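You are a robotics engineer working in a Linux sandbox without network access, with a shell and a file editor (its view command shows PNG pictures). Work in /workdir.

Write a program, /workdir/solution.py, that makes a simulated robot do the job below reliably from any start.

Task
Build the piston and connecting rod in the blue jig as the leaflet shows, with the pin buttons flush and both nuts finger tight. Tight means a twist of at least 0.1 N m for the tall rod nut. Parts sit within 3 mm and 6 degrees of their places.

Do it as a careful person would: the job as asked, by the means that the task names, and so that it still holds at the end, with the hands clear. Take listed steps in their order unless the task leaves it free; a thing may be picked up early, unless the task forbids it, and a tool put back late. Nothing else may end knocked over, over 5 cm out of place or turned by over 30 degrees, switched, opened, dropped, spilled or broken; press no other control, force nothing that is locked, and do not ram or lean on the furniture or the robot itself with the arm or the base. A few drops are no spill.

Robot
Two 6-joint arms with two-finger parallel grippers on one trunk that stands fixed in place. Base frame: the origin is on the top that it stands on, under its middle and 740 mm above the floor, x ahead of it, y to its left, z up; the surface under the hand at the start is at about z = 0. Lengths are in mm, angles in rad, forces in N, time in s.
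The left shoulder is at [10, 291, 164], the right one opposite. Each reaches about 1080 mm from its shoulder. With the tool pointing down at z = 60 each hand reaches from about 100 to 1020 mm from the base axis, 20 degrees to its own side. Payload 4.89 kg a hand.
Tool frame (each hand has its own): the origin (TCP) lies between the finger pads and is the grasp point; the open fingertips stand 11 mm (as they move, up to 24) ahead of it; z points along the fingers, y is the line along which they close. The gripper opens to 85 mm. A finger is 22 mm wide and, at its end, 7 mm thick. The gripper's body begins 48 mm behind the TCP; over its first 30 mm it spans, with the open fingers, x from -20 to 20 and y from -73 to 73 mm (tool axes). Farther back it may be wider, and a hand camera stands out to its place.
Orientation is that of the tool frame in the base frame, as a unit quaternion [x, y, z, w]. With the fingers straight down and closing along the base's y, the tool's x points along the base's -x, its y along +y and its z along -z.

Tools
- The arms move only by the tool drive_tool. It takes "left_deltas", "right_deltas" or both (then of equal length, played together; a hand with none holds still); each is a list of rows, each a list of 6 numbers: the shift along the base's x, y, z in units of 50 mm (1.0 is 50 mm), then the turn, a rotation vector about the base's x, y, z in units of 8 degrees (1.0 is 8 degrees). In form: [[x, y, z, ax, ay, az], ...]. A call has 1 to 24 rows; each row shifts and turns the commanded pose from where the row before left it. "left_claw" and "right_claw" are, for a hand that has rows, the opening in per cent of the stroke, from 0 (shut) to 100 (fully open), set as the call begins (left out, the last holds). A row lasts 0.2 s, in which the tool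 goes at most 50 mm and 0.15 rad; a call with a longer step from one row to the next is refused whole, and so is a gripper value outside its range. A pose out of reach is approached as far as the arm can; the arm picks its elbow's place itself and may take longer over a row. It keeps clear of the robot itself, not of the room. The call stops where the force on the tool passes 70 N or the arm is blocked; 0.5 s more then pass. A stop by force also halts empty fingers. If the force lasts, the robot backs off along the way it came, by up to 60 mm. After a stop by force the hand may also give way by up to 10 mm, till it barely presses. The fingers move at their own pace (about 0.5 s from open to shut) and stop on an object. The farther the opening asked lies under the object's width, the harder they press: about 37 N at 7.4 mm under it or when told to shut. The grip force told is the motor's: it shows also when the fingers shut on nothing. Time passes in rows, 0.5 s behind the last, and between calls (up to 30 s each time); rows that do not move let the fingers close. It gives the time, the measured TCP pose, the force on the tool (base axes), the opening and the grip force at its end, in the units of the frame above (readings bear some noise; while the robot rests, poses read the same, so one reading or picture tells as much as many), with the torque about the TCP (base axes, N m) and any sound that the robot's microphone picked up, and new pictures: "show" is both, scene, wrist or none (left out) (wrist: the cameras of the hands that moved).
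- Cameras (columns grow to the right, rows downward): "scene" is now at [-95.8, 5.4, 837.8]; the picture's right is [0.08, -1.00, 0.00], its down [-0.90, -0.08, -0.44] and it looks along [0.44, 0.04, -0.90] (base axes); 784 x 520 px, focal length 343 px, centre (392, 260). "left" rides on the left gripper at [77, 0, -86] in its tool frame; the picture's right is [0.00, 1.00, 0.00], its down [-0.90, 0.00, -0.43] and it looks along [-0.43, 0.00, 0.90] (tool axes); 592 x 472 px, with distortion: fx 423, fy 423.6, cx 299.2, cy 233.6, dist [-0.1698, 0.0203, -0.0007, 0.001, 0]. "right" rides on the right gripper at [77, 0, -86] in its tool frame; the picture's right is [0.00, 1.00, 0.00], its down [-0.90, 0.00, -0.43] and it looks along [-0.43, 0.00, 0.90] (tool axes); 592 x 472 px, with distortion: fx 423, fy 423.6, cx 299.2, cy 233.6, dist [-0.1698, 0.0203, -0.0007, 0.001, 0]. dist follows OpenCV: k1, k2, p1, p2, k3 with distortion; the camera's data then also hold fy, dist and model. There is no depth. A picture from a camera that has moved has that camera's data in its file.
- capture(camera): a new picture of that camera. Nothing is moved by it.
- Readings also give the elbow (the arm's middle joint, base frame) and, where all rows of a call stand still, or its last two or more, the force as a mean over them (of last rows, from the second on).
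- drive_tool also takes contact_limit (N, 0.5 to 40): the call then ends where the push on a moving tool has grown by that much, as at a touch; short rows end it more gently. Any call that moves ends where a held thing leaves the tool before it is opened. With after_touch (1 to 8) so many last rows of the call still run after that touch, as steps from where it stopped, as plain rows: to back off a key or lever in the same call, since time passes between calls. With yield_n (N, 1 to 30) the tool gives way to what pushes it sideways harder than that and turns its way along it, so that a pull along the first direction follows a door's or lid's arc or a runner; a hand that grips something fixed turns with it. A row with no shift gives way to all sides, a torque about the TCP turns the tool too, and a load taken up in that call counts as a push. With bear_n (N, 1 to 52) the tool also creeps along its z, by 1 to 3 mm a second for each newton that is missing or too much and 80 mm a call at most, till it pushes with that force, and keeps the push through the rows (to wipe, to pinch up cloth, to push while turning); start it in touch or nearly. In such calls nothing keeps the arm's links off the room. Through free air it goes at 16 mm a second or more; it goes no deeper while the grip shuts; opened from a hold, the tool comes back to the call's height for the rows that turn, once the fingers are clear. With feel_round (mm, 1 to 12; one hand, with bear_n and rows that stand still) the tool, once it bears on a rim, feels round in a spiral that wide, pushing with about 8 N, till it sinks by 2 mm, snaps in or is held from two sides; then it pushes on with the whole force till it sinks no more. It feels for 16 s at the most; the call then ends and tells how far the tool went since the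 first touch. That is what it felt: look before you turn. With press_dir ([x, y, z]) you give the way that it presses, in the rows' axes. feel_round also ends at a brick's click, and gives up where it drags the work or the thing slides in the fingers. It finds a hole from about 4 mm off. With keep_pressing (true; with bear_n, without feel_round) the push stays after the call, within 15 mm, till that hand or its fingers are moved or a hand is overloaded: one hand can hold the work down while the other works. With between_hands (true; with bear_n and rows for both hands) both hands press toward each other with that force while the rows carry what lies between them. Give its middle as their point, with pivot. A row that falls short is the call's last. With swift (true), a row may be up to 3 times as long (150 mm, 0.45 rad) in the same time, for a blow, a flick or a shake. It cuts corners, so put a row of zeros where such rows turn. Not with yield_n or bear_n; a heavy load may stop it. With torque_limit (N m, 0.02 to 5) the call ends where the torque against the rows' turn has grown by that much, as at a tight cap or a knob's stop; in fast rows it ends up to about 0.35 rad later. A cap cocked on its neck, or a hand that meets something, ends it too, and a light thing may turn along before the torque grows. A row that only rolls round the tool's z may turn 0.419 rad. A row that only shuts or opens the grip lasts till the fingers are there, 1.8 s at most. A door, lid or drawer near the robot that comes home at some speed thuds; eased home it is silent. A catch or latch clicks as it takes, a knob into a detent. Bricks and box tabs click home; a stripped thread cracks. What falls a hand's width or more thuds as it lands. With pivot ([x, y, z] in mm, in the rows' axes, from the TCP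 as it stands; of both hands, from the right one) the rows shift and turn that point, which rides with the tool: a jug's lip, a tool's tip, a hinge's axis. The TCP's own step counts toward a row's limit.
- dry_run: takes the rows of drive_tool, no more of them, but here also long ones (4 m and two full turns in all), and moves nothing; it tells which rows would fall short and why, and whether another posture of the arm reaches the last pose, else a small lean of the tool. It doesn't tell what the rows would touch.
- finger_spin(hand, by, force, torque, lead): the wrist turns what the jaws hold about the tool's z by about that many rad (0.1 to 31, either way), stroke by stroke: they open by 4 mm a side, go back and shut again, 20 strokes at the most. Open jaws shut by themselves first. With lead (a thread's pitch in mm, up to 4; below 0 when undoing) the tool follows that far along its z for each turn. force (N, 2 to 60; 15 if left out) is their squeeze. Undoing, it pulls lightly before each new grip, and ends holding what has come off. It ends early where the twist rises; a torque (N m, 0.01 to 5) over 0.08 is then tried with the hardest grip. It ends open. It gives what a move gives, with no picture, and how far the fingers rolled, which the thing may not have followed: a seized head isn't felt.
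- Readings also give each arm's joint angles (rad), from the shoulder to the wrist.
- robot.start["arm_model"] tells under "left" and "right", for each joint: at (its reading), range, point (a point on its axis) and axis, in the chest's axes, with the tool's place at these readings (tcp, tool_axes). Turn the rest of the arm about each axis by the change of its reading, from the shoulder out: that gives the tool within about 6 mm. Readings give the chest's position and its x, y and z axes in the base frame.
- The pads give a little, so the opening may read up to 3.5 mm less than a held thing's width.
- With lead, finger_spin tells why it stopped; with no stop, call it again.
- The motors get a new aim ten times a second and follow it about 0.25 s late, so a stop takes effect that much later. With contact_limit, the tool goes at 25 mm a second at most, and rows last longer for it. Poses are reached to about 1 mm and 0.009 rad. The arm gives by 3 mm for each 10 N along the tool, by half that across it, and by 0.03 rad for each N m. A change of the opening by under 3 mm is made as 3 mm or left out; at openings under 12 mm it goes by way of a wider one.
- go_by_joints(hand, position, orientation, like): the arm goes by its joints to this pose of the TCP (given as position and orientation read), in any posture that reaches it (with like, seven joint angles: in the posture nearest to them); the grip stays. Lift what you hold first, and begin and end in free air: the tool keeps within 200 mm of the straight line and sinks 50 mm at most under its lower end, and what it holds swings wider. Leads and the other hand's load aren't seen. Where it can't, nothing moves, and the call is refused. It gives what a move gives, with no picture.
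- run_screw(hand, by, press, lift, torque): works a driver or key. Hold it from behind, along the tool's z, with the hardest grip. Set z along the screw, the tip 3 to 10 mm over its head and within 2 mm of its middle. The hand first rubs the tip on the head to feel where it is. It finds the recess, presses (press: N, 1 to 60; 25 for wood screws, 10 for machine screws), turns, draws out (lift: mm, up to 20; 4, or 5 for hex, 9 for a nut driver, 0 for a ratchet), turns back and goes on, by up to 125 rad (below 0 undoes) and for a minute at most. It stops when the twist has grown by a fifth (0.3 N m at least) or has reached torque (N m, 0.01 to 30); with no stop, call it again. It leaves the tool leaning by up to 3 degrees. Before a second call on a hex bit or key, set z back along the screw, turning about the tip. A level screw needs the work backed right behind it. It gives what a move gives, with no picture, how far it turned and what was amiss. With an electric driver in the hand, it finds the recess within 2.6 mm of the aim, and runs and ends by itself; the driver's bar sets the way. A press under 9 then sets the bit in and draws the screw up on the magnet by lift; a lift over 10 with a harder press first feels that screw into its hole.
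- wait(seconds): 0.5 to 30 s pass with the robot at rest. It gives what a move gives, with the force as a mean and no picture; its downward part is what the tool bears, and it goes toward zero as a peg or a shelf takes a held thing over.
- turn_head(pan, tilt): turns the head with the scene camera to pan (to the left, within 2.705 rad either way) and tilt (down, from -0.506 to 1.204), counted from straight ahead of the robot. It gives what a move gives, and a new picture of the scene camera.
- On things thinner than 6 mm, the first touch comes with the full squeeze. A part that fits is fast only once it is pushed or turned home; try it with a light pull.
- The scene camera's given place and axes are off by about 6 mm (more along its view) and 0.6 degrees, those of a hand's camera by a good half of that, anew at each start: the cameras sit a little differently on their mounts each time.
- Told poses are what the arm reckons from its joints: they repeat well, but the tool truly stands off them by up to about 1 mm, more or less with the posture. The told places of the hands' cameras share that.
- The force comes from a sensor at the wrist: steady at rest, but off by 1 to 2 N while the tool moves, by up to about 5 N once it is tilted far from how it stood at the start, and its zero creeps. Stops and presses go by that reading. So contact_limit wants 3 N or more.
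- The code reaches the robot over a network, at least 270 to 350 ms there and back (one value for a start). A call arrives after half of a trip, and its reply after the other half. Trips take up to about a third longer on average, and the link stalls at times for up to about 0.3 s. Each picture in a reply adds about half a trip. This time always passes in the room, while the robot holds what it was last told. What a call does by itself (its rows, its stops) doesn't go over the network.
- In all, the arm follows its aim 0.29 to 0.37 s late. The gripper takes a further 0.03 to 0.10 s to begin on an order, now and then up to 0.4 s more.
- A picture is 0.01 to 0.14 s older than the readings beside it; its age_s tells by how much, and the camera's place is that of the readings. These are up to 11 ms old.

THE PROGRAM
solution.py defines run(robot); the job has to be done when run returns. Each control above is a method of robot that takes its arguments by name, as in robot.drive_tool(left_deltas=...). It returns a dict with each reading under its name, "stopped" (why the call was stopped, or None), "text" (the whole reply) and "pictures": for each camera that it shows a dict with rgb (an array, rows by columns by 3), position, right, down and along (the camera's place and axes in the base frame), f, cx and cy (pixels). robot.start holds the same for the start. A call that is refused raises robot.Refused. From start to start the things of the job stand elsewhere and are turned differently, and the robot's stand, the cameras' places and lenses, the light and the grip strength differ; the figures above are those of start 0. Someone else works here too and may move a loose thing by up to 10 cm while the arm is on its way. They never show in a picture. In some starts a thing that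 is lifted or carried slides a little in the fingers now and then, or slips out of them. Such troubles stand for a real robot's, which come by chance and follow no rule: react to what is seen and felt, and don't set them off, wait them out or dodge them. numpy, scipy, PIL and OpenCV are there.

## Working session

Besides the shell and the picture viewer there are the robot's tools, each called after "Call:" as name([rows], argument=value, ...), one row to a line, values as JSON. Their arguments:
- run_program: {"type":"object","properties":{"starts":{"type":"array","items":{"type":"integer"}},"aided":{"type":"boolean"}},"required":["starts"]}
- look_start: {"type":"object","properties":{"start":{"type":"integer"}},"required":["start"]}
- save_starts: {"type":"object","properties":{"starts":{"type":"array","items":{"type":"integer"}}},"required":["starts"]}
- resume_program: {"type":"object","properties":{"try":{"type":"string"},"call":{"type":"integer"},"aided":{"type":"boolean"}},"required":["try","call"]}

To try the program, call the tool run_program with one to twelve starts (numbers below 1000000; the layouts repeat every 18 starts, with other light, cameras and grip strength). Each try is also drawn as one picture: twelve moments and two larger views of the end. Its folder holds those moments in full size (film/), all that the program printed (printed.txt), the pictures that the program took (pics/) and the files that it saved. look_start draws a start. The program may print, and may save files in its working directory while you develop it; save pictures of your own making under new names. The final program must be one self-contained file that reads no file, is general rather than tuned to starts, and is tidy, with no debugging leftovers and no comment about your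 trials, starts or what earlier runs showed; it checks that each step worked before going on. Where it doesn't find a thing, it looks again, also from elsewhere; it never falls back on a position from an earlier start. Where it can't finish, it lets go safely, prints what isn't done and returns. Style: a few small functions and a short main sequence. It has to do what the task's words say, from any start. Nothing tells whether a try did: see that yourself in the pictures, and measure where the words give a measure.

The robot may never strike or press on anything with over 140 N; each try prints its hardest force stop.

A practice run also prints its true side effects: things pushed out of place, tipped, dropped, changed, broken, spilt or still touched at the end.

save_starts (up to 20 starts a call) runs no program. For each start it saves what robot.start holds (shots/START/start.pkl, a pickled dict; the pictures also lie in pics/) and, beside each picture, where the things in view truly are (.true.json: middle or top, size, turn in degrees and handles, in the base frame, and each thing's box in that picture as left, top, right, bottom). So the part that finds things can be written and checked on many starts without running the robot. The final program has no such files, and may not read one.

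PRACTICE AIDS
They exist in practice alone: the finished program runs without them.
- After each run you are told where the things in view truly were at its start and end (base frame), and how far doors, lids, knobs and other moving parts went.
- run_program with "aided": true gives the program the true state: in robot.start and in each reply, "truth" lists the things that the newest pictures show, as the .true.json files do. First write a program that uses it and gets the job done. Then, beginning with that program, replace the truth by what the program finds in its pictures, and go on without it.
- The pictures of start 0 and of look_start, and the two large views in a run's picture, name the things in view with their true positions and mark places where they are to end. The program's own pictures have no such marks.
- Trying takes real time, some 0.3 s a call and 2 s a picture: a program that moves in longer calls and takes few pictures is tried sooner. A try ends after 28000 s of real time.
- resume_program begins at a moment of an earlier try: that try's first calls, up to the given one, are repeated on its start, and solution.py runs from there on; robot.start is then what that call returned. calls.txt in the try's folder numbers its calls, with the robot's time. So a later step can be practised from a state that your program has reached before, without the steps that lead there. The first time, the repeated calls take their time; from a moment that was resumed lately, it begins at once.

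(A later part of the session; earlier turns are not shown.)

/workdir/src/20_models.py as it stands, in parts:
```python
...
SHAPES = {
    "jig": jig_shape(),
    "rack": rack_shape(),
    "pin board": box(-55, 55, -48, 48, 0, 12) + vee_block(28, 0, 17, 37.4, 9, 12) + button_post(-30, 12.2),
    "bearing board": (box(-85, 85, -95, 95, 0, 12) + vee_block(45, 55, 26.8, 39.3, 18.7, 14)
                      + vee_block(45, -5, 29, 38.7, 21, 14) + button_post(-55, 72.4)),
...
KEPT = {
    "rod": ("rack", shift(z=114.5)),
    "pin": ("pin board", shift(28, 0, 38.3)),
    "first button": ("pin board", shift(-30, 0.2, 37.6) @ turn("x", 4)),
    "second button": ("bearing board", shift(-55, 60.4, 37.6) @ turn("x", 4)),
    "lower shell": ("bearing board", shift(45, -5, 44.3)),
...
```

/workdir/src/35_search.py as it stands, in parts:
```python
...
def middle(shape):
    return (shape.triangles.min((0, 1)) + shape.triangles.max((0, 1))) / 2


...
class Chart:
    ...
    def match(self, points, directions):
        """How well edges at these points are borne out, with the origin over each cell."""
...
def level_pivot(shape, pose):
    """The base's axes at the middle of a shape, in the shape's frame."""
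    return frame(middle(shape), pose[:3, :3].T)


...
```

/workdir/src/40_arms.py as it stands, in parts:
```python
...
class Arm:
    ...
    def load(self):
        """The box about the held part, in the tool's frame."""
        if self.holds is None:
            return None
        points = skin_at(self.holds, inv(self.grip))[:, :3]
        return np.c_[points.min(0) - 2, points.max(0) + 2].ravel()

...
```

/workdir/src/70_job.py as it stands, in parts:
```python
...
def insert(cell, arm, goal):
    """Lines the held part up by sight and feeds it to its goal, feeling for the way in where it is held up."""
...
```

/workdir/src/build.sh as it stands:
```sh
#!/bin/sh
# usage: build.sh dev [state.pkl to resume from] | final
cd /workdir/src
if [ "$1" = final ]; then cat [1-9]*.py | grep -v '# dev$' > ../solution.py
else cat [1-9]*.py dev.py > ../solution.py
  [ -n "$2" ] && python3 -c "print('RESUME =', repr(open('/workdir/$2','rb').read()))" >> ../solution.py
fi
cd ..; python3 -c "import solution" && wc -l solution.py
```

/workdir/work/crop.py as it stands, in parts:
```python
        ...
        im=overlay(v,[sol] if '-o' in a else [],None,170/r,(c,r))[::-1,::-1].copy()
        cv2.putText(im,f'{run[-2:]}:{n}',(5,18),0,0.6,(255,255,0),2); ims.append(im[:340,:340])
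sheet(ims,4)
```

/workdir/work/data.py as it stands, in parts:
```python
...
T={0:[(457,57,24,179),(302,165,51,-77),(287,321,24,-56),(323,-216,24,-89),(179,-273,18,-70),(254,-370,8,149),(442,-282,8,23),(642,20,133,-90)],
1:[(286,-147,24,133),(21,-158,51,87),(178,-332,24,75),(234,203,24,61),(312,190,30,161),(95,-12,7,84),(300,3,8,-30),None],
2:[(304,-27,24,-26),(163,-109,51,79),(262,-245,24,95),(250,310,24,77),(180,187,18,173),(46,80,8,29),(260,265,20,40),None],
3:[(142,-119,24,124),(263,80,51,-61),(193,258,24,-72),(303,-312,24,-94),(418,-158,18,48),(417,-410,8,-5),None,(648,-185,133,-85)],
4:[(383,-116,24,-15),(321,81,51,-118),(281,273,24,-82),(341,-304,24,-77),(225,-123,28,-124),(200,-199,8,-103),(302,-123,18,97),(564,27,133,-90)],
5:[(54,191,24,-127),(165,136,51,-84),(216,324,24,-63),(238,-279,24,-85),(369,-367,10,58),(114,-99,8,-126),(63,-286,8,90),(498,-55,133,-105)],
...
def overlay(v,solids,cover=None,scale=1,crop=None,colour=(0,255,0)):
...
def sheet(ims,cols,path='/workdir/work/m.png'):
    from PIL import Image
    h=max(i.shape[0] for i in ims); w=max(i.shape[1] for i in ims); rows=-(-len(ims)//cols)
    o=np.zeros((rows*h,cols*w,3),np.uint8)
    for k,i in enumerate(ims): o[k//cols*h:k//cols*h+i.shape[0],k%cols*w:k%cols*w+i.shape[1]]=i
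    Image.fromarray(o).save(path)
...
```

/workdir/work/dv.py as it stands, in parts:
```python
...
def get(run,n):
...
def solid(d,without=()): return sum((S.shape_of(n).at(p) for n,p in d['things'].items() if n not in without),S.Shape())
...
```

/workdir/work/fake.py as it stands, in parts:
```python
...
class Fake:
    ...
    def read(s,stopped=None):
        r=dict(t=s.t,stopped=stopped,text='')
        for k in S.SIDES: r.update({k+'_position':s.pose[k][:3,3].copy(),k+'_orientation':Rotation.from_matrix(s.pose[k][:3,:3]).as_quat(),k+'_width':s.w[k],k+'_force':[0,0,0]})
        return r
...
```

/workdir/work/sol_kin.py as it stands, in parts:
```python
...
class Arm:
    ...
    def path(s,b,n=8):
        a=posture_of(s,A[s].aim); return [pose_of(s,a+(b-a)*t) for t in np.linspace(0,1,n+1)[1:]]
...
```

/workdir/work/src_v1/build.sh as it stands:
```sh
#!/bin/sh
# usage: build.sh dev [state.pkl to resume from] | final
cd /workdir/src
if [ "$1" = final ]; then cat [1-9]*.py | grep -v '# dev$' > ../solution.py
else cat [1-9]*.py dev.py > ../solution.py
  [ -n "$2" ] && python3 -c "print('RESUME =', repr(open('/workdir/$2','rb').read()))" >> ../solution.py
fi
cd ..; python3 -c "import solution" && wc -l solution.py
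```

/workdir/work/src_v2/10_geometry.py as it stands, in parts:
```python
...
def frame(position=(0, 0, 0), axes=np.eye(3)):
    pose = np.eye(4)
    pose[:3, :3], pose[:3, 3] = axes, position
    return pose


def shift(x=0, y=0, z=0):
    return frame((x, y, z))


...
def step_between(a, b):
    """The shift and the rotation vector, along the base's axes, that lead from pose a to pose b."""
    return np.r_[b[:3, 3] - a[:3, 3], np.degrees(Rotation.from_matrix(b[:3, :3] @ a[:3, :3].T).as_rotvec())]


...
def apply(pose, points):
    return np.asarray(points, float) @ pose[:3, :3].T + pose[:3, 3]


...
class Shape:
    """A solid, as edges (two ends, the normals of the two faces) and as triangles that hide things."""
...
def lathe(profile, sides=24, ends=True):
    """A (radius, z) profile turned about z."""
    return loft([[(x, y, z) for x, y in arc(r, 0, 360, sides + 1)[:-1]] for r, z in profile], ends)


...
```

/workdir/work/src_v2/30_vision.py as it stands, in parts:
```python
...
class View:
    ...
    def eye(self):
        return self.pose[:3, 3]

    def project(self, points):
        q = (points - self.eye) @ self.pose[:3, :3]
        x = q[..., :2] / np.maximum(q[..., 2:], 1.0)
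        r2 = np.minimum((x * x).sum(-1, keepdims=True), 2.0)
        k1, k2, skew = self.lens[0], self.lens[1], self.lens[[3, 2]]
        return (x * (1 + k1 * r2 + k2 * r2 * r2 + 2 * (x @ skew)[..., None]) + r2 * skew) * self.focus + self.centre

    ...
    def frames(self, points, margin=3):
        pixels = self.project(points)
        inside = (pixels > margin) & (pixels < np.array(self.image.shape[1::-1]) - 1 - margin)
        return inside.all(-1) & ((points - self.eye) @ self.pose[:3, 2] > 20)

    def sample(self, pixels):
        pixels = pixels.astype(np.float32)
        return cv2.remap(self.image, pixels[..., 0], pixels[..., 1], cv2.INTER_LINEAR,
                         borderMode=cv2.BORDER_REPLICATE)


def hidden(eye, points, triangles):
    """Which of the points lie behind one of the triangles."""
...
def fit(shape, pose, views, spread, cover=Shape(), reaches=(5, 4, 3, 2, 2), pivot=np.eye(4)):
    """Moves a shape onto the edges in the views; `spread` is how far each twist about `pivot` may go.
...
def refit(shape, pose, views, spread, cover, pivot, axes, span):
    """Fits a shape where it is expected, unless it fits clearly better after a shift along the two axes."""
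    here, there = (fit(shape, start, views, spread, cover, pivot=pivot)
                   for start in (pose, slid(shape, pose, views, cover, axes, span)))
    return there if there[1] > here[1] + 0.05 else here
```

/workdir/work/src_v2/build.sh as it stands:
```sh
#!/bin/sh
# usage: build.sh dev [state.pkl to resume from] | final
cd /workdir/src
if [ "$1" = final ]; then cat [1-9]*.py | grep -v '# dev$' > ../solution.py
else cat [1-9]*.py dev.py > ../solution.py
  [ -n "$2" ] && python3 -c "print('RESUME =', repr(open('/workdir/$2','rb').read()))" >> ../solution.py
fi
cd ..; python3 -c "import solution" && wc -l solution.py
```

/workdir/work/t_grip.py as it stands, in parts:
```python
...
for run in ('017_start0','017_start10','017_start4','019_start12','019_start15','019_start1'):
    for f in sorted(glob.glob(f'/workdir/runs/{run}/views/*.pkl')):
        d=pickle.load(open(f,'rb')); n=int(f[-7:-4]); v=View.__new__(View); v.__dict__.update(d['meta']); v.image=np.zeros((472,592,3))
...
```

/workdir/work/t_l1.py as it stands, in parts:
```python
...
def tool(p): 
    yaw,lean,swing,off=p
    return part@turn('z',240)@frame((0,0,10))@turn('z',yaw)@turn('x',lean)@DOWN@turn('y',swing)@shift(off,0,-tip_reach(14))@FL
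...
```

Call:
resume_program(try="020_start26", call=134, aided=true)

```text
start 26: the program ran to its end; ended at 613 s after 109 calls; force stops 0; side effects: pr button0 is still touched; picture: runs/021_start26/film.png
truly, at the start (base frame, mm): new piston middle [408.0, 103.0, 24.0], turned 49.0 degrees; connecting rod middle [176.0, 213.0, 80.0], turned -113.0 degrees; gudgeon pin middle [354.0, 254.0, 38.0], turned -96.0 degrees; pin button middle [411.0, 241.0, 38.0], turned 84.0 degrees; bearing shell middle [212.0, -197.0, 32.0], turned -81.0 degrees; crankpin gauge middle [203.0, -137.0, 44.0], turned -81.0 degrees; bearing shell middle [220.0, -251.0, 24.0], turned -81.0 degrees; rod cap middle [144.0, -53.0, 18.0], turned 73.0 degrees; tall rod nut middle [146.0, -139.0, 20.0], turned -32.0 degrees; tall rod nut middle [379.0, -169.0, 8.0], turned 49.0 degrees; leaflet middle [589.0, 89.0, 133.0], turned -94.0 degrees; pin board middle [382.0, 252.0, 24.0], turned -96.0 degrees
truly, at the end (base frame, mm): new piston middle [222.0, 30.0, 60.0], turned 89.0 degrees; connecting rod middle [222.0, 30.0, 117.0], turned -90.0 degrees; gudgeon pin middle [222.0, 24.0, 63.0], turned -91.0 degrees; pin button middle [221.0, 80.0, 64.0], turned -23.0 degrees; bearing shell middle [212.0, -197.0, 32.0], turned -81.0 degrees; crankpin gauge middle [203.0, -137.0, 44.0], turned -81.0 degrees; rod cap middle [144.0, -53.0, 18.0], turned 73.0 degrees; tall rod nut middle [146.0, -139.0, 20.0], turned -32.0 degrees; rod rack middle [182.0, 211.0, 51.0], turned -113.0 degrees; bearing board middle [167.0, -199.0, 24.0], turned -81.0 degrees; pin board middle [381.0, 252.0, 24.0], turned -96.0 degrees; leaflet middle [589.0, 89.0, 133.0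], turned -94.0 degrees
0 t6) button(-0.6 -48.7 65.0 t87)
(0, -1.2) push (0.39 1.4 -0.47) (0.30 -1.2 -0.30) True piston(-1.6 2.3 60.0 t0) on pin(-1.6 8.3 63.0 t5) button(0.4 -21.7 61.0 t87)
     feel (-4.7 4.5 4.4) (0.20 -5.0 -0.80) 19s  piston(-2.6 3.3 62.0 t4) on pin(-3.6 8.3 65.0 t3) button(-3.6 -19.7 66.0 t85)
     out  13.7 piston(-1.6 0.3 60.0 t0) on pin(-1.6 6.3 63.0 t4) button(0.4 -48.7 62.0 t86)
(1.5, 0) push (0.19 1.6 -0.37) (0.10 -1.1 -0.70) True piston(-1.6 2.3 60.0 t0) on pin(-1.6 8.3 63.0 t2) button(1.4 -21.7 62.0 t86)
     feel (-3.0 4.6 3.4) (0.20 -8.1 -0.20) 18s  piston(-1.6 3.3 61.0 t3) on pin(-1.6 8.3 64.0 t13) button(-1.6 -19.7 66.0 t84)
     out  13.7 piston(-1.6 1.3 60.0 t0) on pin(-1.6 5.3 63.0 t10) button(1.4 -47.7 62.0 t85)
(-1.5, 0) push (-0.41 2.9 -0.27) (-0.10 -0.90 -0.90) True piston(-1.6 2.3 60.0 t0) on pin(-1.6 8.3 63.0 t15) button(-1.6 -20.7 62.0 t85)
     feel (1.7 4.7 3.6) (-1.6 -8.3 -1.0) 18s  piston(-0.6 3.3 61.0 t3) on pin(-0.6 8.3 64.0 t18) button(0.4 -19.7 66.0 t83)
     out  13.7 piston(-1.6 1.3 60.0 t0) on pin(-1.6 6.3 63.0 t19) button(-0.6 -47.7 63.0 t84)
(0, 2.4) push (-0.11 3.4 -0.17) (-0.80 -2.6 -1.1) True piston(-1.6 2.3 61.0 t1) on pin(-1.6 8.3 63.0 t18) button(-0.6 -20.7 65.0 t83)
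     feel (-0.91 3.7 -1.5) (-0.60 -8.3 2.4) 18s  piston(-1.6 2.3 61.0 t1) on pin(-1.6 8.3 63.0 t18) button(-0.6 -19.7 64.0 t86)
     out  13.7 piston(-1.6 2.3 60.0 t0) on pin(-1.6 7.3 63.0 t18) button(-0.6 -47.7 63.0 t86)
(0, -2.4) push (0.19 0.43 -0.57) (-0.30 -1.5 -0.30) True piston(-1.6 2.3 60.0 t0) on pin(-1.6 7.3 63.0 t18) button(0.4 -23.7 60.0 t87)
     feel (-4.4 3.5 3.8) (3.4 -5.2 -1.5) 18s  piston(-2.6 2.3 61.0 t2) on pin(-2.6 8.3 64.0 t25) button(-4.6 -20.7 64.0 t87)
     out  13.7 piston(-1.6 2.3 60.0 t0) on pin(-1.6 8.3 63.0 t22) button(-1.6 -48.7 62.0 t87)
(2, 2) push (-0.11 2.1 -0.57) (-0.50 -0.80 -1.0) True piston(-1.6 2.3 60.0 t0) on pin(-1.6 8.3 63.0 t22) button(1.4 -21.7 64.0 t88)
     feel (-3.2 4.6 3.2) (-2.3 -9.6 -3.0) 18s  piston(-1.6 3.3 62.0 t4) on pin(-2.6 9.3 65.0 t33) button(-1.6 -19.7 68.0 t85)
     out  13.7 piston(-1.6 1.3 60.0 t0) on pin(-1.6 7.3 63.0 t36) button(3.4 -47.7 66.0 t86)
(0, 0) push (0.49 2.6 -0.57) (-0.50 -1.5 -1.3) True piston(-1.6 2.3 60.0 t0) on pin(-1.6 8.3 63.0 t33) button(0.4 -21.7 62.0 t85)
     feel (-2.9 4.5 3.9) (1.3 -7.0 -3.9) 18s  piston(-2.6 3.3 61.0 t3) on pin(-2.6 8.3 64.0 t37) button(-2.6 -19.7 66.0 t84)
     out  13.7 piston(-1.6 1.3 60.0 t0) on pin(-1.6 7.3 63.0 t36) button(-0.6 -48.7 64.0 t84)
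```

```bash
cd /workdir; head -8 runs/021_start26/printed.txt; cat runs/021_start26/log.txt | cut -c1-200; ls runs/021_start26/pics/*.png | wc -l
```

```text
(0, 0) push (0.09 1.5 0.03) (-0.50 -0.50 -1.0) True piston(-0.6 1.3 60.0 t0) on pin(-1.6 5.3 63.0 t10) button(-0.6 -21.7 63.0 t88)
     feel (-5.7 3.7 6.1) (0.80 -7.6 -5.3) 16s  piston(-3.6 2.3 63.0 t8) on pin(-4.6 7.3 66.0 t8) button(-5.6 -19.7 68.0 t83)
     out  13.7 piston(-2.6 1.3 63.0 t6) on pin(-3.6 5.3 66.0 t7) button(-0.6 -46.7 64.0 t84)
(0, 1.2) push (-0.71 2.8 -0.07) (-0.40 -1.1 -0.80) True piston(-0.6 2.3 60.0 t0) on pin(-0.6 6.3 63.0 t8) button(-0.6 -20.7 64.0 t83)
     feel (-5.1 3.5 1.5) (1.5 -1.2 -1.5) 14s nd): it sank and bears again, or is held from piston(-3.6 2.3 62.0 t4) on pin(-3.6 7.3 64.0 t3) button(-4.6 -19.7 65.0 t86)
     out  13.7 piston(-1.6 1.3 60.0 t0) on pin(-1.6 4.3 63.0 t6) button(-0.6 -48.7 65.0 t87)
(0, -1.2) push (0.39 1.4 -0.47) (0.30 -1.2 -0.30) True piston(-1.6 2.3 60.0 t0) on pin(-1.6 8.3 63.0 t5) button(0.4 -21.7 61.0 t87)
     feel (-4.7 4.5 4.4) (0.20 -5.0 -0.80) 19s  piston(-2.6 3.3 62.0 t4) on pin(-3.6 8.3 65.0 t3) button(-3.6 -19.7 66.0 t85)
 326.9 press 1 [-0.0 -21.7 15.7 | -110.4 110.4 29.6] -1.30 (1.6 -3.9 0.90) False
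 334.7 take first button left [-0.0 -7.8 17.5 | 127.3 -127.3 0.0] 28 8.50 (4.0 0.00)
 334.7 pic 1 left
 334.7 confirm pin board [0.7 1.1 0.3 | -0.0 -0.0 0.3] 0.85
 334.7 confirm first button [-0.3 -0.1 0.0 | -0.0 -0.0 -0.1] 0.75
 354.6 pic 2 left TRUE-belief (1.5 0.51 -0.50) tilt 88 yaw -15.00
 354.6 sighted piston [0.2 0.8 0.0 | -0.0 -0.0 0.3] 0.65
29
```

```bash
cd /workdir; python3 - <<'EOF'
import glob,cv2,numpy as np
ps=sorted(p for p in glob.glob('runs/021_start26/pics/*.png') if '/000' not in p)
print(len(ps),ps[:4])
ims=[]
for i in (1,2,3,4,5,8,11,14,17,20,23,26):
    im=cv2.imread(ps[i])[::-1,::-1]
    c=im[50:200,215:365]
    c=cv2.resize(c,None,fx=2.25,fy=2.25,interpolation=cv2.INTER_CUBIC)
    c=np.clip(255*(c/255.)**0.7,0,255).astype(np.uint8)
    cv2.putText(c,str(i),(5,18),0,0.6,(0,255,255),2); ims.append(c)
cv2.imwrite('work/m.png',np.vstack([np.hstack(ims[k:k+4]) for k in (0,4,8)]))
EOF
```

```text
29 ['runs/021_start26/pics/180_left.png', 'runs/021_start26/pics/193_left.png', 'runs/021_start26/pics/197_left.png', 'runs/021_start26/pics/200_left.png']
```

View /workdir/work/m.png

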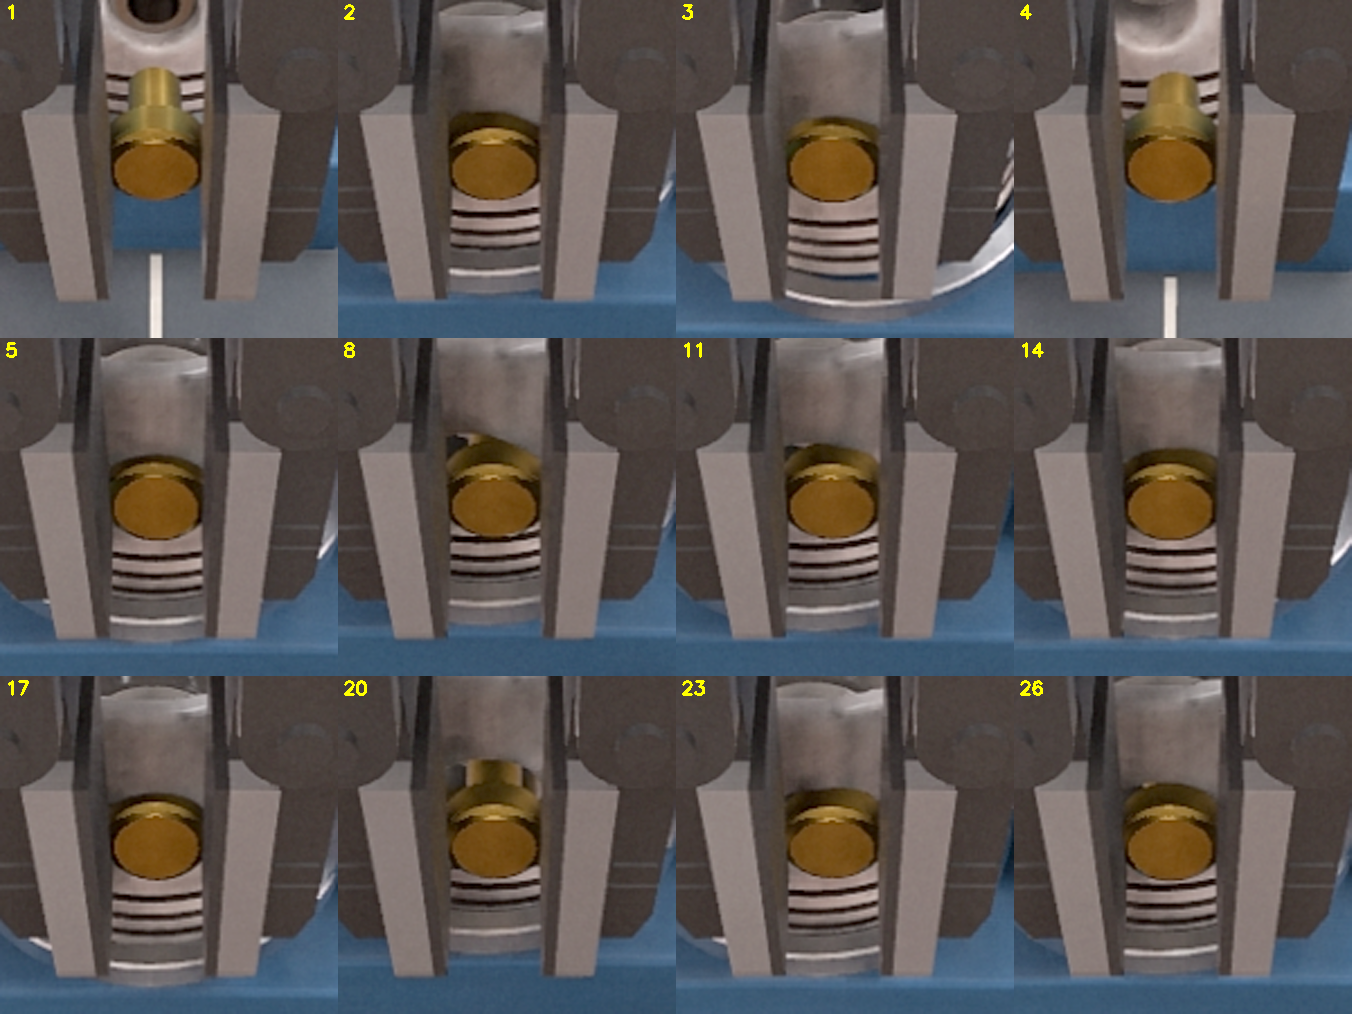

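```bash
cd /workdir; export OMP_NUM_THREADS=1; src/build.sh dev; cat > work/t_btn.py <<'EOF'
import sys; sys.path.insert(0,'/workdir/work')
from dv import *
from numpy.linalg import inv
ims=[]
for run in sorted(glob.glob('/workdir/runs/020_start*'))+glob.glob('/workdir/runs/017_start*'):
    run=run.split('/')[-1]
    for f in sorted(glob.glob(f'/workdir/runs/{run}/views/*.pkl')):
        d=pickle.load(open(f,'rb'))
        if not (d['holds'] and 'button' in d['holds']): continue
        n=int(f[-7:-4]); v,d=get(run,n); held=v.tool@inv(d['grip']); sh=S.SHAPES['button']
        at=S.apply(held,S.middle(sh)); ts=[t for t in d['truth'] if t['name']=='pin button' and 'centre' in t]
        tr=''
        if ts:
            t=min(ts,key=lambda t:np.linalg.norm(t['centre']-at)); tr=np.round(held[:3,:3].T@(t['centre']-at),1),round((t['centre']-at)[2],1),t['tilt']
        pivot=d['grip']@S.shift(z=18); out=[]
        for drop in (0,10):
            p,q=S.refit(sh,S.shift(z=-drop)@held,[v],(1.5,0.2,1.5,0.7,3,0.7),solid(d),pivot,v.tool[:3,[0,2]].T,6)
            out.append((np.round(S.step_between(held@pivot,p@pivot),1).tolist(),round(q,2)))
        print(run[-7:],n,tr,out)
        if len(ims)<16:
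            v.image=v.raw.astype(np.float32); r=50
            im=overlay(v,[sh.at(held)],None,170/r,(at,r))[::-1,::-1].copy(); cv2.putText(im,f'{run[-2:]}:{n}',(5,18),0,0.6,(255,255,0),2); ims.append(im[:340,:340])
sheet(ims,4)
EOF
python3 work/t_btn.py
```

```text
1843 solution.py
start20 30 (array([-1.9, -1.1, -1.6]), np.float64(-2.4), 90) [([0.0, 0.5, -0.4, -0.3, 0.0, -0.0], np.float32(0.44)), ([0.0, -1.2, -9.3, -0.3, 0.0, -0.0], np.float32(0.47))]
start20 36 (array([ 0.5, -1. , -0.3]), np.float64(-0.3), 89) [([-0.0, -0.1, 0.1, -0.6, -0.0, 0.1], np.float32(0.49)), ([0.1, -5.1, -6.6, -0.1, 0.0, 0.1], np.float32(0.53))]
start23 30 (array([ 0.3, -1.6, -0.3]), np.float64(-0.3), 90) [([0.0, -0.1, -0.2, -0.2, 0.0, 0.1], np.float32(0.43)), ([0.0, -3.8, -4.4, 0.9, -0.0, -0.1], np.float32(0.44))]
start23 36 (array([-0.3, -0. , -0.6]), np.float64(-0.6), 93) [([0.0, 0.1, -0.5, 1.1, -0.0, 0.0], np.float32(0.37)), ([0.0, 1.7, -9.1, 0.2, -0.0, 0.1], np.float32(0.27))]
start23 39 (array([-0.2, -1.2,  0.7]), np.float64(0.5), 88) [([0.0, 0.4, 0.2, -0.3, -0.0, -0.1], np.float32(0.47)), ([0.0, 4.7, -5.2, -1.9, -0.0, -0.1], np.float32(0.52))]
start25 34 (array([ 0.3, -0.4, -1.7]), np.float64(-1.6), 88) [([0.0, -0.3, -0.0, -0.9, 0.0, 0.1], np.float32(0.44)), ([-0.0, -5.8, -6.4, 0.4, -0.0, 0.1], np.float32(0.57))]
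start25 37 (array([ 0.5, -1.3, -1.8]), np.float64(-1.8), 88) [([-0.0, 0.1, -0.2, 0.8, -0.0, -0.0], np.float32(0.45)), ([0.0, 5.7, -7.0, -0.7, 0.0, -0.1], np.float32(0.4))]
start26 30 (array([-1.7,  1. ,  0.3]), np.float64(0.3), 88) [([0.1, 0.1, -0.0, -0.3, -0.0, 0.1], np.float32(0.5)), ([0.0, 0.4, -9.8, -0.3, 0.0, 0.1], np.float32(0.4))]
start26 36 (array([ 0.8, -2.7, -1.6]), np.float64(-1.6), 87) [([0.0, 0.1, -0.1, -1.1, -0.0, -0.0], np.float32(0.51)), ([-0.0, 3.0, -5.9, 0.6, 0.0, 0.0], np.float32(0.34))]
start30 29 (array([-1.4, -0.8, -0.4]), np.float64(-0.4), 87) [([0.0, 0.5, 1.1, -0.0, -0.0, 0.0], np.float32(0.37)), ([-0.0, 2.2, -8.4, -0.1, -0.0, 0.0], np.float32(0.33))]
start30 35 (array([-0.1, -1.1, -1.8]), np.float64(-1.6), 88) [([0.0, 1.3, -2.0, 0.4, 0.0, -0.1], np.float32(0.44)), ([0.0, 5.7, -7.7, -0.6, 0.0, -0.0], np.float32(0.47))]Traceback (most recent call last):
  File "/workdir/work/t_btn.py", line 11, in <module>
    at=S.apply(held,S.middle(sh)); ts=[t for t in d['truth'] if t['name']=='pin button' and 'centre' in t]
                                                  ~^^^^^^^^^
KeyError: 'truth'
```

View /workdir/work/m.png

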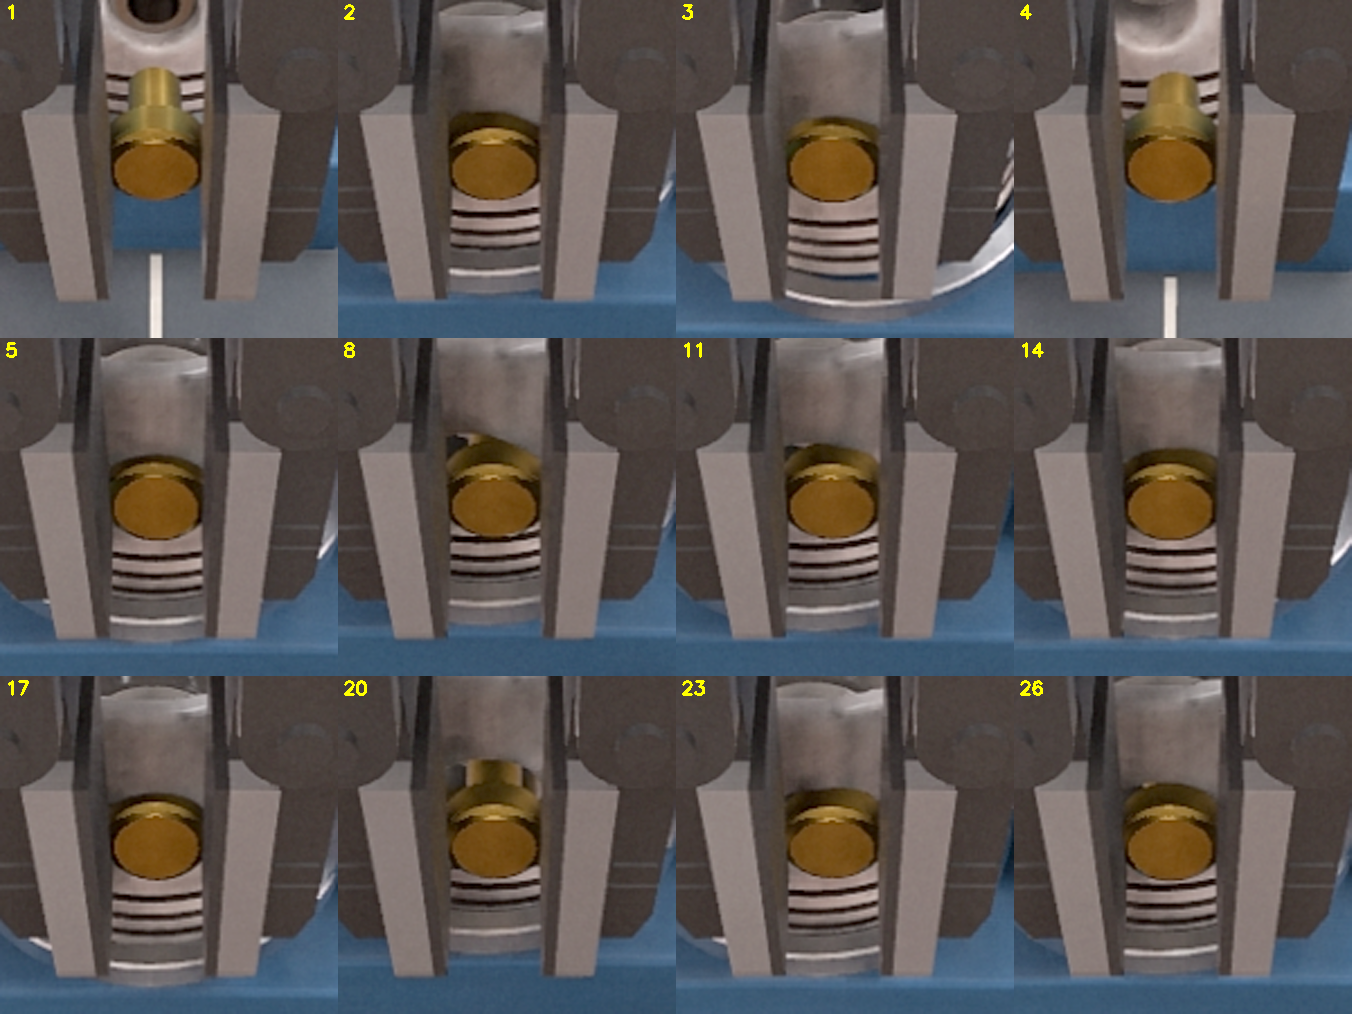

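```bash
cd /workdir; export OMP_NUM_THREADS=1; sed -i "s/+glob.glob('\/workdir\/runs\/017_start\*')//" work/t_btn.py; python3 work/t_btn.py >/dev/null; python3 - <<'EOF'
import pickle
d=pickle.load(open('/workdir/runs/020_start26/views/029.pkl','rb'))
for t in d['truth']:
    if t['name'] in('pin button','gudgeon pin'): print(t)
d=pickle.load(open('/workdir/runs/020_start26/views/035.pkl','rb'))
for t in d['truth']:
    if t['name'] in('pin button','gudgeon pin'): print(t)
EOF
```

```text
{'name': 'gudgeon pin', 'centre': [222.0, 34.0, 63.0], 'size': [42.0, 14.0, 14.0], 'yaw': -89.0, 'tilt': 16, 'foot_top_z': [54.0, 71.0]}
{'name': 'pin button', 'centre': [411.0, 241.0, 38.0], 'size': [14.0, 14.0, 17.0], 'yaw': 51.0, 'tilt': 94, 'foot_top_z': [30.0, 46.0]}
{'name': 'pin button', 'centre': [102.0, -140.0, 38.0], 'size': [14.0, 14.0, 17.0], 'yaw': 99.0, 'tilt': 94, 'foot_top_z': [30.0, 45.0]}
{'name': 'gudgeon pin', 'centre': [222.0, 28.0, 63.0], 'size': [42.0, 14.0, 14.0], 'yaw': -89.0, 'tilt': 20, 'foot_top_z': [54.0, 72.0]}
{'name': 'pin button', 'centre': [221.0, 46.0, 63.0], 'size': [14.0, 14.0, 17.0], 'yaw': -1.0, 'tilt': 90, 'foot_top_z': [54.0, 71.0]}
{'name': 'pin button', 'centre': [102.0, -140.0, 38.0], 'size': [14.0, 14.0, 17.0], 'yaw': 99.0, 'tilt': 94, 'foot_top_z': [30.0, 45.0]}
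```

View /workdir/work/m.png

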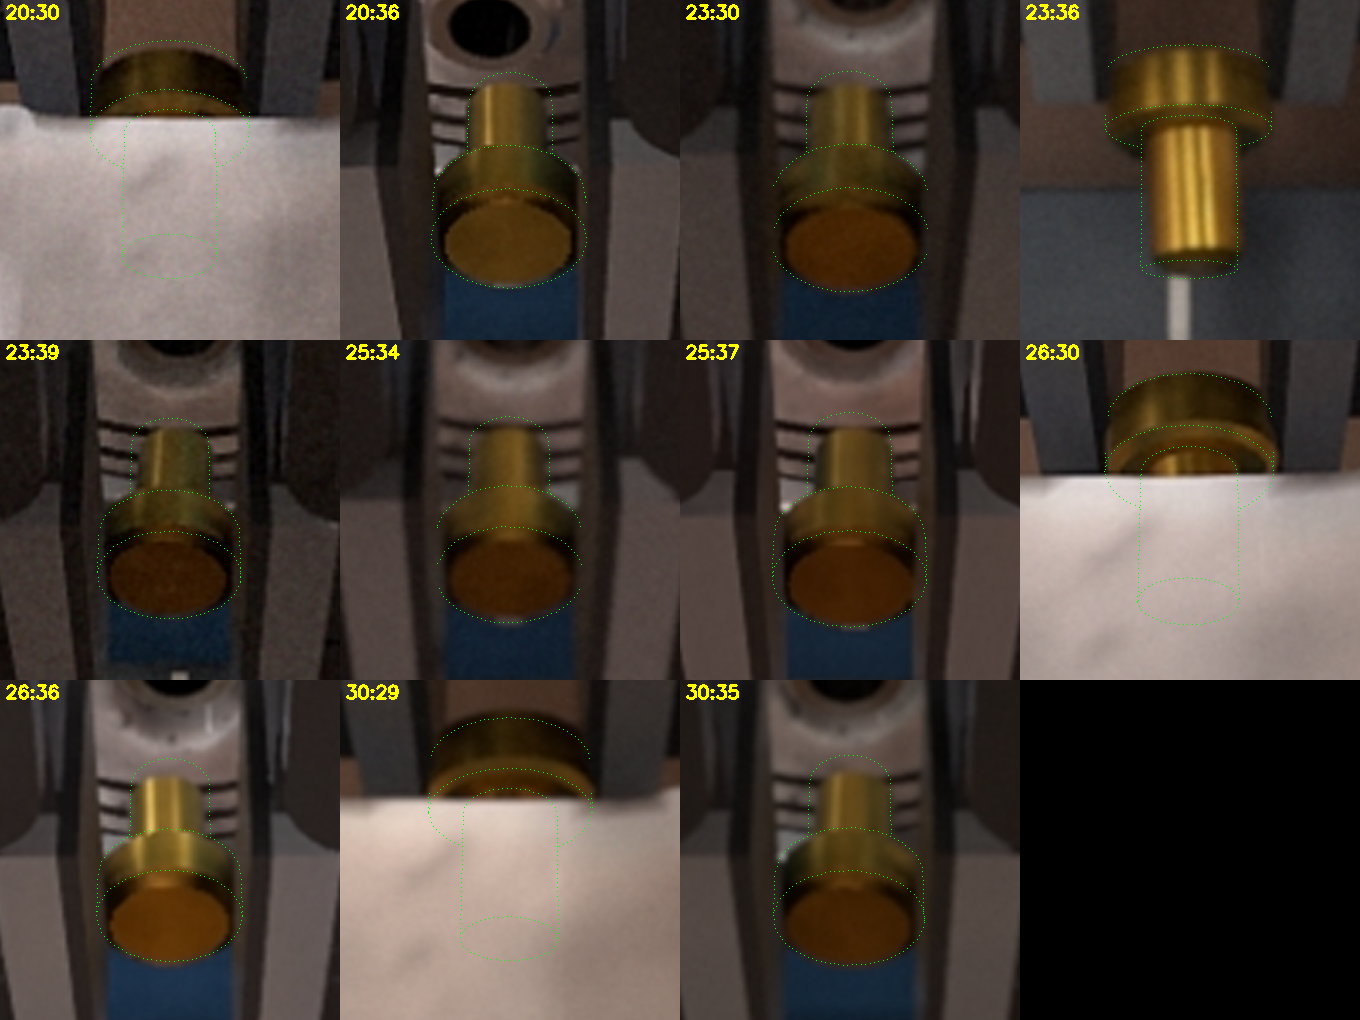

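```bash
cd /workdir; export OMP_NUM_THREADS=1 OPENBLAS_NUM_THREADS=1; cat > work/t_btn2.py <<'EOF'
import sys; sys.path.insert(0,'/workdir/work')
from dv import *
from numpy.linalg import inv
items=[]
for run in sorted(glob.glob('/workdir/runs/020_start*')):
    run=run.split('/')[-1]
    log=open(f'/workdir/runs/{run}/log.txt').read().split('\n')
    for i,l in enumerate(log):
        m=re.match(r'\s*[\d.]+ pic (\d+)',l)
        if not m: continue
        n=int(m[1]); nxt=' '.join(log[i+1:i+3])
        if 'in hand' in log[i+1] and 'button' in log[i+1]:
            v,d=get(run,n); pose=v.tool@inv(d['grip'])
            if (inv(pose)@v.pose)[1,3]<0 or n==36: items.append((v,pose,S.Shape(),'held',d))
        elif re.search(r'confirm \w+ board.*confirm (\w+ button)',nxt):
            name=re.search(r'confirm (\w+ button)',nxt)[1]; v,d=get(run,n); board=S.KEPT[name][0]
            sh=S.SHAPES[board]; b,q=S.refit(sh,d['things'][board],[v],(3,3,.3,.01,.01,6),S.Shape(),S.level_pivot(sh,d['things'][board]),S.LEVEL,5)
            items.append((v,b@S.KEPT[name][1],sh.at(b),'post',d))
print(len(items))
def shape(p):
    rf,c,rh,lh,rs,ct,rt,L=p
    return S.lathe([(rf,0),(rh,c),(rh,lh),(rs,lh),(rs,L-ct),(rt,L)],20).at(S.ALONG_Y)
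def score(p,show=False):
    sh=shape(p); qs=[]
    for v,pose,cover,kind,d in items:
        r,q=S.fit(sh,pose,[v],(.7,.7,.7,2,.01,2),cover,(3,2,2),S.frame((0,3,0))); qs.append(q)
        if show: print(kind,np.round(S.step_between(np.eye(4),inv(pose)@r),1),round(q,2))
    return np.mean(qs)
p=np.array([6.2,.8,7,5,3.8,1,3,17]); best=score(p); print(best,score([6.99,.01,7,5,4,.01,3.99,17]))
for step in (.4,.2,.2):
    for k in range(8):
        for s in (step,-step):
            while True:
                c=p.copy(); c[k]+=s
                if c[1]<=0 or c[5]<=0 or c[0]>c[2] or c[6]>c[4]: break
                q=score(c)
                if q>best+.001: p,best=c,q
                else: break
    print(p.round(2),best,flush=True)
score(p,True)
EOF
time python3 work/t_btn2.py
```

```text
18
0.49365935 0.59007764
[ 6.6  1.2  7.   5.   3.8  1.   3.  16.6] 0.56105644
[ 6.8  1.2  7.   4.6  3.8  1.   3.  16.6] 0.6268984
[ 6.8  1.2  7.   4.6  3.8  1.   3.  16.6] 0.6268984
post [-0.2 -0.4  0.3  0.1  0.  -0.2] 0.66
post [-0.1  0.   0.1 -0.7 -0.  -0.2] 0.79
held [-0.2  0.   0.   0.1 -0.   0.4] 0.53
post [-0.1  0.   0.  -0.5 -0.  -0.2] 0.72
held [-0.   0.   0.  -0.3 -0.  -0.5] 0.52
held [-0.1  0.4 -0.1  0.1 -0.   0.9] 0.51
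post [-0.2 -0.1  0.1 -0.5 -0.   0.2] 0.73
held [ 0.4  0.2 -0.  -0.5 -0.  -0.1] 0.59
post [ 0.   0.1  0.2 -0.6 -0.  -0.3] 0.68
held [-0.2  0.2  0.1 -0.1  0.  -0.1] 0.53
post [-0.   0.1  0.1 -0.5  0.  -0.1] 0.67
held [ 0.1  0.   0.  -0.1 -0.  -0.7] 0.51
post [-0.4 -0.3  0.1  0.1  0.   0.1] 0.68
post [-0.  -0.   0.1 -0.6 -0.  -0.1] 0.76
held [ 0.1  0.   0.1 -0.7 -0.   0. ] 0.47
post [-0.4 -0.2  0.1  0.1  0.   0.1] 0.69
post [-0.2 -0.2  0.1 -0.7  0.   0.1] 0.74
held [ 0.  -0.1 -0.2 -0.2 -0.   0.1] 0.52
real	0m10.582s
user	0m10.232s
sys	0m0.282s
```

```bash
cd /workdir; export OMP_NUM_THREADS=1 OPENBLAS_NUM_THREADS=1; python3 - <<'EOF'
s=open('work/t_btn2.py').read()
s=s.replace("rf,c,rh,lh,rs,ct,rt,L=p","rf,y0,rh,lh,rs,rt,L=p").replace("[(rf,0),(rh,c),(rh,lh),(rs,lh),(rs,L-ct),(rt,L)]","[(rf,y0),(rh,lh),(rs,lh),(rt,L)]")
s=s.replace("p=np.array([6.2,.8,7,5,3.8,1,3,17]); best=score(p); print(best,score([6.99,.01,7,5,4,.01,3.99,17]))","p=np.array([6.6,0,7,4.8,3.8,3.4,16.4]); best=score(p); print(best)")
s=s.replace("range(8)","range(7)").replace("if c[1]<=0 or c[5]<=0 or c[0]>c[2] or c[6]>c[4]: break","pass").replace("(.4,.2,.2)","(.4,.2,.2,.1)")
open('work/t_btn3.py','w').write(s)
EOF
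python3 work/t_btn3.py; python3 - <<'EOF'
import sys; sys.path.insert(0,'/workdir/work')
from dv import *
import json
# colour of table and of buttons per start
for run in sorted(glob.glob('/workdir/runs/020_start*')):
    run=run.split('/')[-1]; rs=[]; bg=[]
    for f in sorted(glob.glob(f'/workdir/runs/{run}/views/*.pkl'))[:30]:
        n=int(f[-7:-4]); v,d=get(run,n)
        r=(v.image[...,0]+4)/(v.image[...,2]+4); bg.append(np.percentile(r,[50,90,99]))
        for t in d['truth']:
            if t['name']=='pin button' and 'centre' in t and v.frames(np.array(t['centre'])):
                for name in ('first button','second button'):
                    if name in d['things'] and np.linalg.norm(d['things'][name][:3,3]-t['centre'])<15:
                        p=d['things'][name]; pts=S.apply(p,np.mgrid[-3:4,0:4,-3:4].reshape(3,-1).T)
                        if S.hidden(v.eye,S.apply(p,[(0,1,7)]),np.r_[v.blind,solid(d,[name]).triangles])[0]: continue
                        c=v.sample(v.project(pts)[None])[0]; rs.append(round(float(np.median((c[:,0]+4)/(c[:,2]+4))),1))
    print(run,'bg',np.max(bg,0).round(2),'button',rs)
EOF
```

```text
18
0.55948824
[ 7.   0.   7.   4.8  4.2  3.4 16.4] 0.6268109
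[ 7.   0.   7.   4.6  4.4  3.4 16.4] 0.6350415
[ 7.   0.   7.   4.6  4.4  3.4 16.4] 0.6350415
[ 7.   0.   7.1  4.6  4.4  3.4 16.4] 0.63947225
post [-0.2 -0.3  0.3  0.2  0.  -0.2] 0.71
post [-0.2 -0.   0.  -0.6 -0.   0. ] 0.81
held [ 0.1  0.2  0.2 -0.5 -0.   0.3] 0.55
post [-0.2  0.  -0.1 -0.2 -0.  -0. ] 0.73
held [-0.   0.1  0.   0.1 -0.  -0.5] 0.49
held [-0.2  0.4 -0.1  0.2  0.   0.4] 0.41
post [-0.3 -0.1  0.1 -0.2 -0.   0.1] 0.78
held [ 0.2  0.3  0.2 -0.4 -0.  -0.1] 0.52
post [ 0.   0.1  0.1 -0.3 -0.  -0. ] 0.66
held [-0.2  0.3  0.   0.6  0.   0.4] 0.56
post [ 0.  -0.1  0.1 -0.7 -0.   0. ] 0.8
held [ 0.2  0.1  0.1 -0.1  0.  -0.6] 0.52
post [-0.5 -0.2  0.1  0.2  0.  -0.1] 0.74
post [-0.1 -0.1  0.  -0.5 -0.  -0. ] 0.78
held [ 0.  -0.   0.  -0.5  0.   0.5] 0.56
post [-0.5 -0.1  0.   0.2  0.   0. ] 0.69
post [-0.2 -0.2  0.  -0.3 -0.  -0. ] 0.77
held [ 0.1 -0.  -0.1  0.1 -0.  -0. ] 0.42
020_start19 bg [1.53 1.72 7.58] button [7.0, 3.6, 2.5, 2.8, 2.0, 2.8, 2.8, 2.5, 1.8, 2.2, 2.5, 3.0]
020_start20 bg [1.59 1.94 2.62] button [1.9, 1.9, 1.9, 3.1, 1.9, 1.9]
020_start23 bg [1.67 2.08 2.73] button [2.1, 2.1, 2.1, 3.7, 2.5, 2.7, 11.5]
020_start25 bg [1.7  2.02 2.99] button [2.5, 1.9, 3.1, 1.9, 2.0, 2.1, 2.7, 2.1]
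020_start26 bg [1.57 1.89 2.43] button [2.5, 3.2, 3.2]
020_start30 bg [1.73 2.07 2.74] button [2.3, 2.2, 2.2, 2.1, 2.2, 3.9]
```

```bash
cd /workdir; export OMP_NUM_THREADS=1 OPENBLAS_NUM_THREADS=1; python3 - <<'EOF'
import sys; sys.path.insert(0,'/workdir/work')
from dv import *
f_=lambda c:(c[...,1]+4)**2/((c[...,0]+4)*(c[...,2]+4))
for run in sorted(glob.glob('/workdir/runs/020_start*')):
    run=run.split('/')[-1]; rs=[]; bg=[]
    for f in sorted(glob.glob(f'/workdir/runs/{run}/views/*.pkl'))[:45]:
        n=int(f[-7:-4]); v,d=get(run,n)
        r=f_(v.image); bg.append(np.percentile(r,[50,90,99]))
        for t in d['truth']:
            if t['name']=='pin button' and 'centre' in t and v.frames(np.array(t['centre'])):
                for name in ('first button','second button'):
                    if name in d['things'] and np.linalg.norm(d['things'][name][:3,3]-t['centre'])<11:
                        p=d['things'][name]; pts=S.apply(p,np.mgrid[-3:4,0:1,-3:4].reshape(3,-1).T)
                        if S.hidden(v.eye,S.apply(p,[(0,-1,7)]),np.r_[v.blind,solid(d,[name]).triangles])[0]: continue
                        c=v.sample(v.project(pts)[None])[0]; rs.append((int(np.linalg.norm(v.eye-t['centre'])/10),round(float(np.median(f_(c))),1),round(float(np.percentile(f_(c),80)),1)))
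    print(run,'bg',np.max(bg,0).round(2),'button',sorted(rs))
EOF
```

```text
020_start19 bg [2.   2.75 4.47] button [(39, 1.8, 1.8), (40, 1.6, 1.8), (41, 1.7, 1.7), (41, 1.7, 1.9), (41, 1.8, 1.9), (46, 1.4, 1.6), (46, 1.8, 1.9), (46, 2.5, 2.8), (47, 1.8, 2.1), (50, 1.7, 1.8), (51, 1.3, 1.5), (53, 1.7, 2.0)]
020_start20 bg [0.99 2.43 4.58] button [(16, 1.7, 1.9), (16, 1.8, 2.0), (16, 3.1, 3.3), (17, 2.2, 2.2), (18, 3.2, 3.8), (30, 1.1, 1.5), (39, 1.2, 1.2), (47, 1.2, 1.2), (49, 1.2, 1.4), (51, 1.2, 1.2)]
020_start23 bg [1.03 1.24 2.84] button [(15, 1.9, 2.1), (16, 1.8, 2.2), (16, 3.6, 4.0), (17, 3.3, 3.8), (33, 1.2, 1.4), (38, 1.2, 1.2), (39, 1.3, 1.5), (43, 1.2, 1.4), (44, 1.4, 1.6), (52, 1.5, 1.7)]
020_start25 bg [0.92 1.9  2.73] button [(17, 1.1, 1.2), (17, 3.3, 3.5), (17, 3.3, 3.5), (23, 1.3, 1.8), (27, 1.2, 1.4), (30, 1.1, 1.2), (37, 1.2, 1.2), (38, 1.2, 1.2), (43, 1.6, 1.6), (51, 1.2, 1.3), (52, 1.2, 1.2), (54, 1.1, 1.2)]
020_start26 bg [0.95 1.18 2.62] button [(15, 1.9, 2.0), (15, 2.0, 2.2), (17, 2.8, 3.0), (17, 3.0, 3.2), (18, 2.4, 2.6), (35, 1.6, 1.8), (39, 1.1, 1.1)]
020_start30 bg [0.97 1.98 2.77] button [(15, 2.0, 2.1), (17, 1.1, 1.6), (17, 3.5, 3.6), (28, 1.2, 1.4), (31, 1.2, 1.5), (32, 1.2, 1.2), (50, 1.2, 1.2)]
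```

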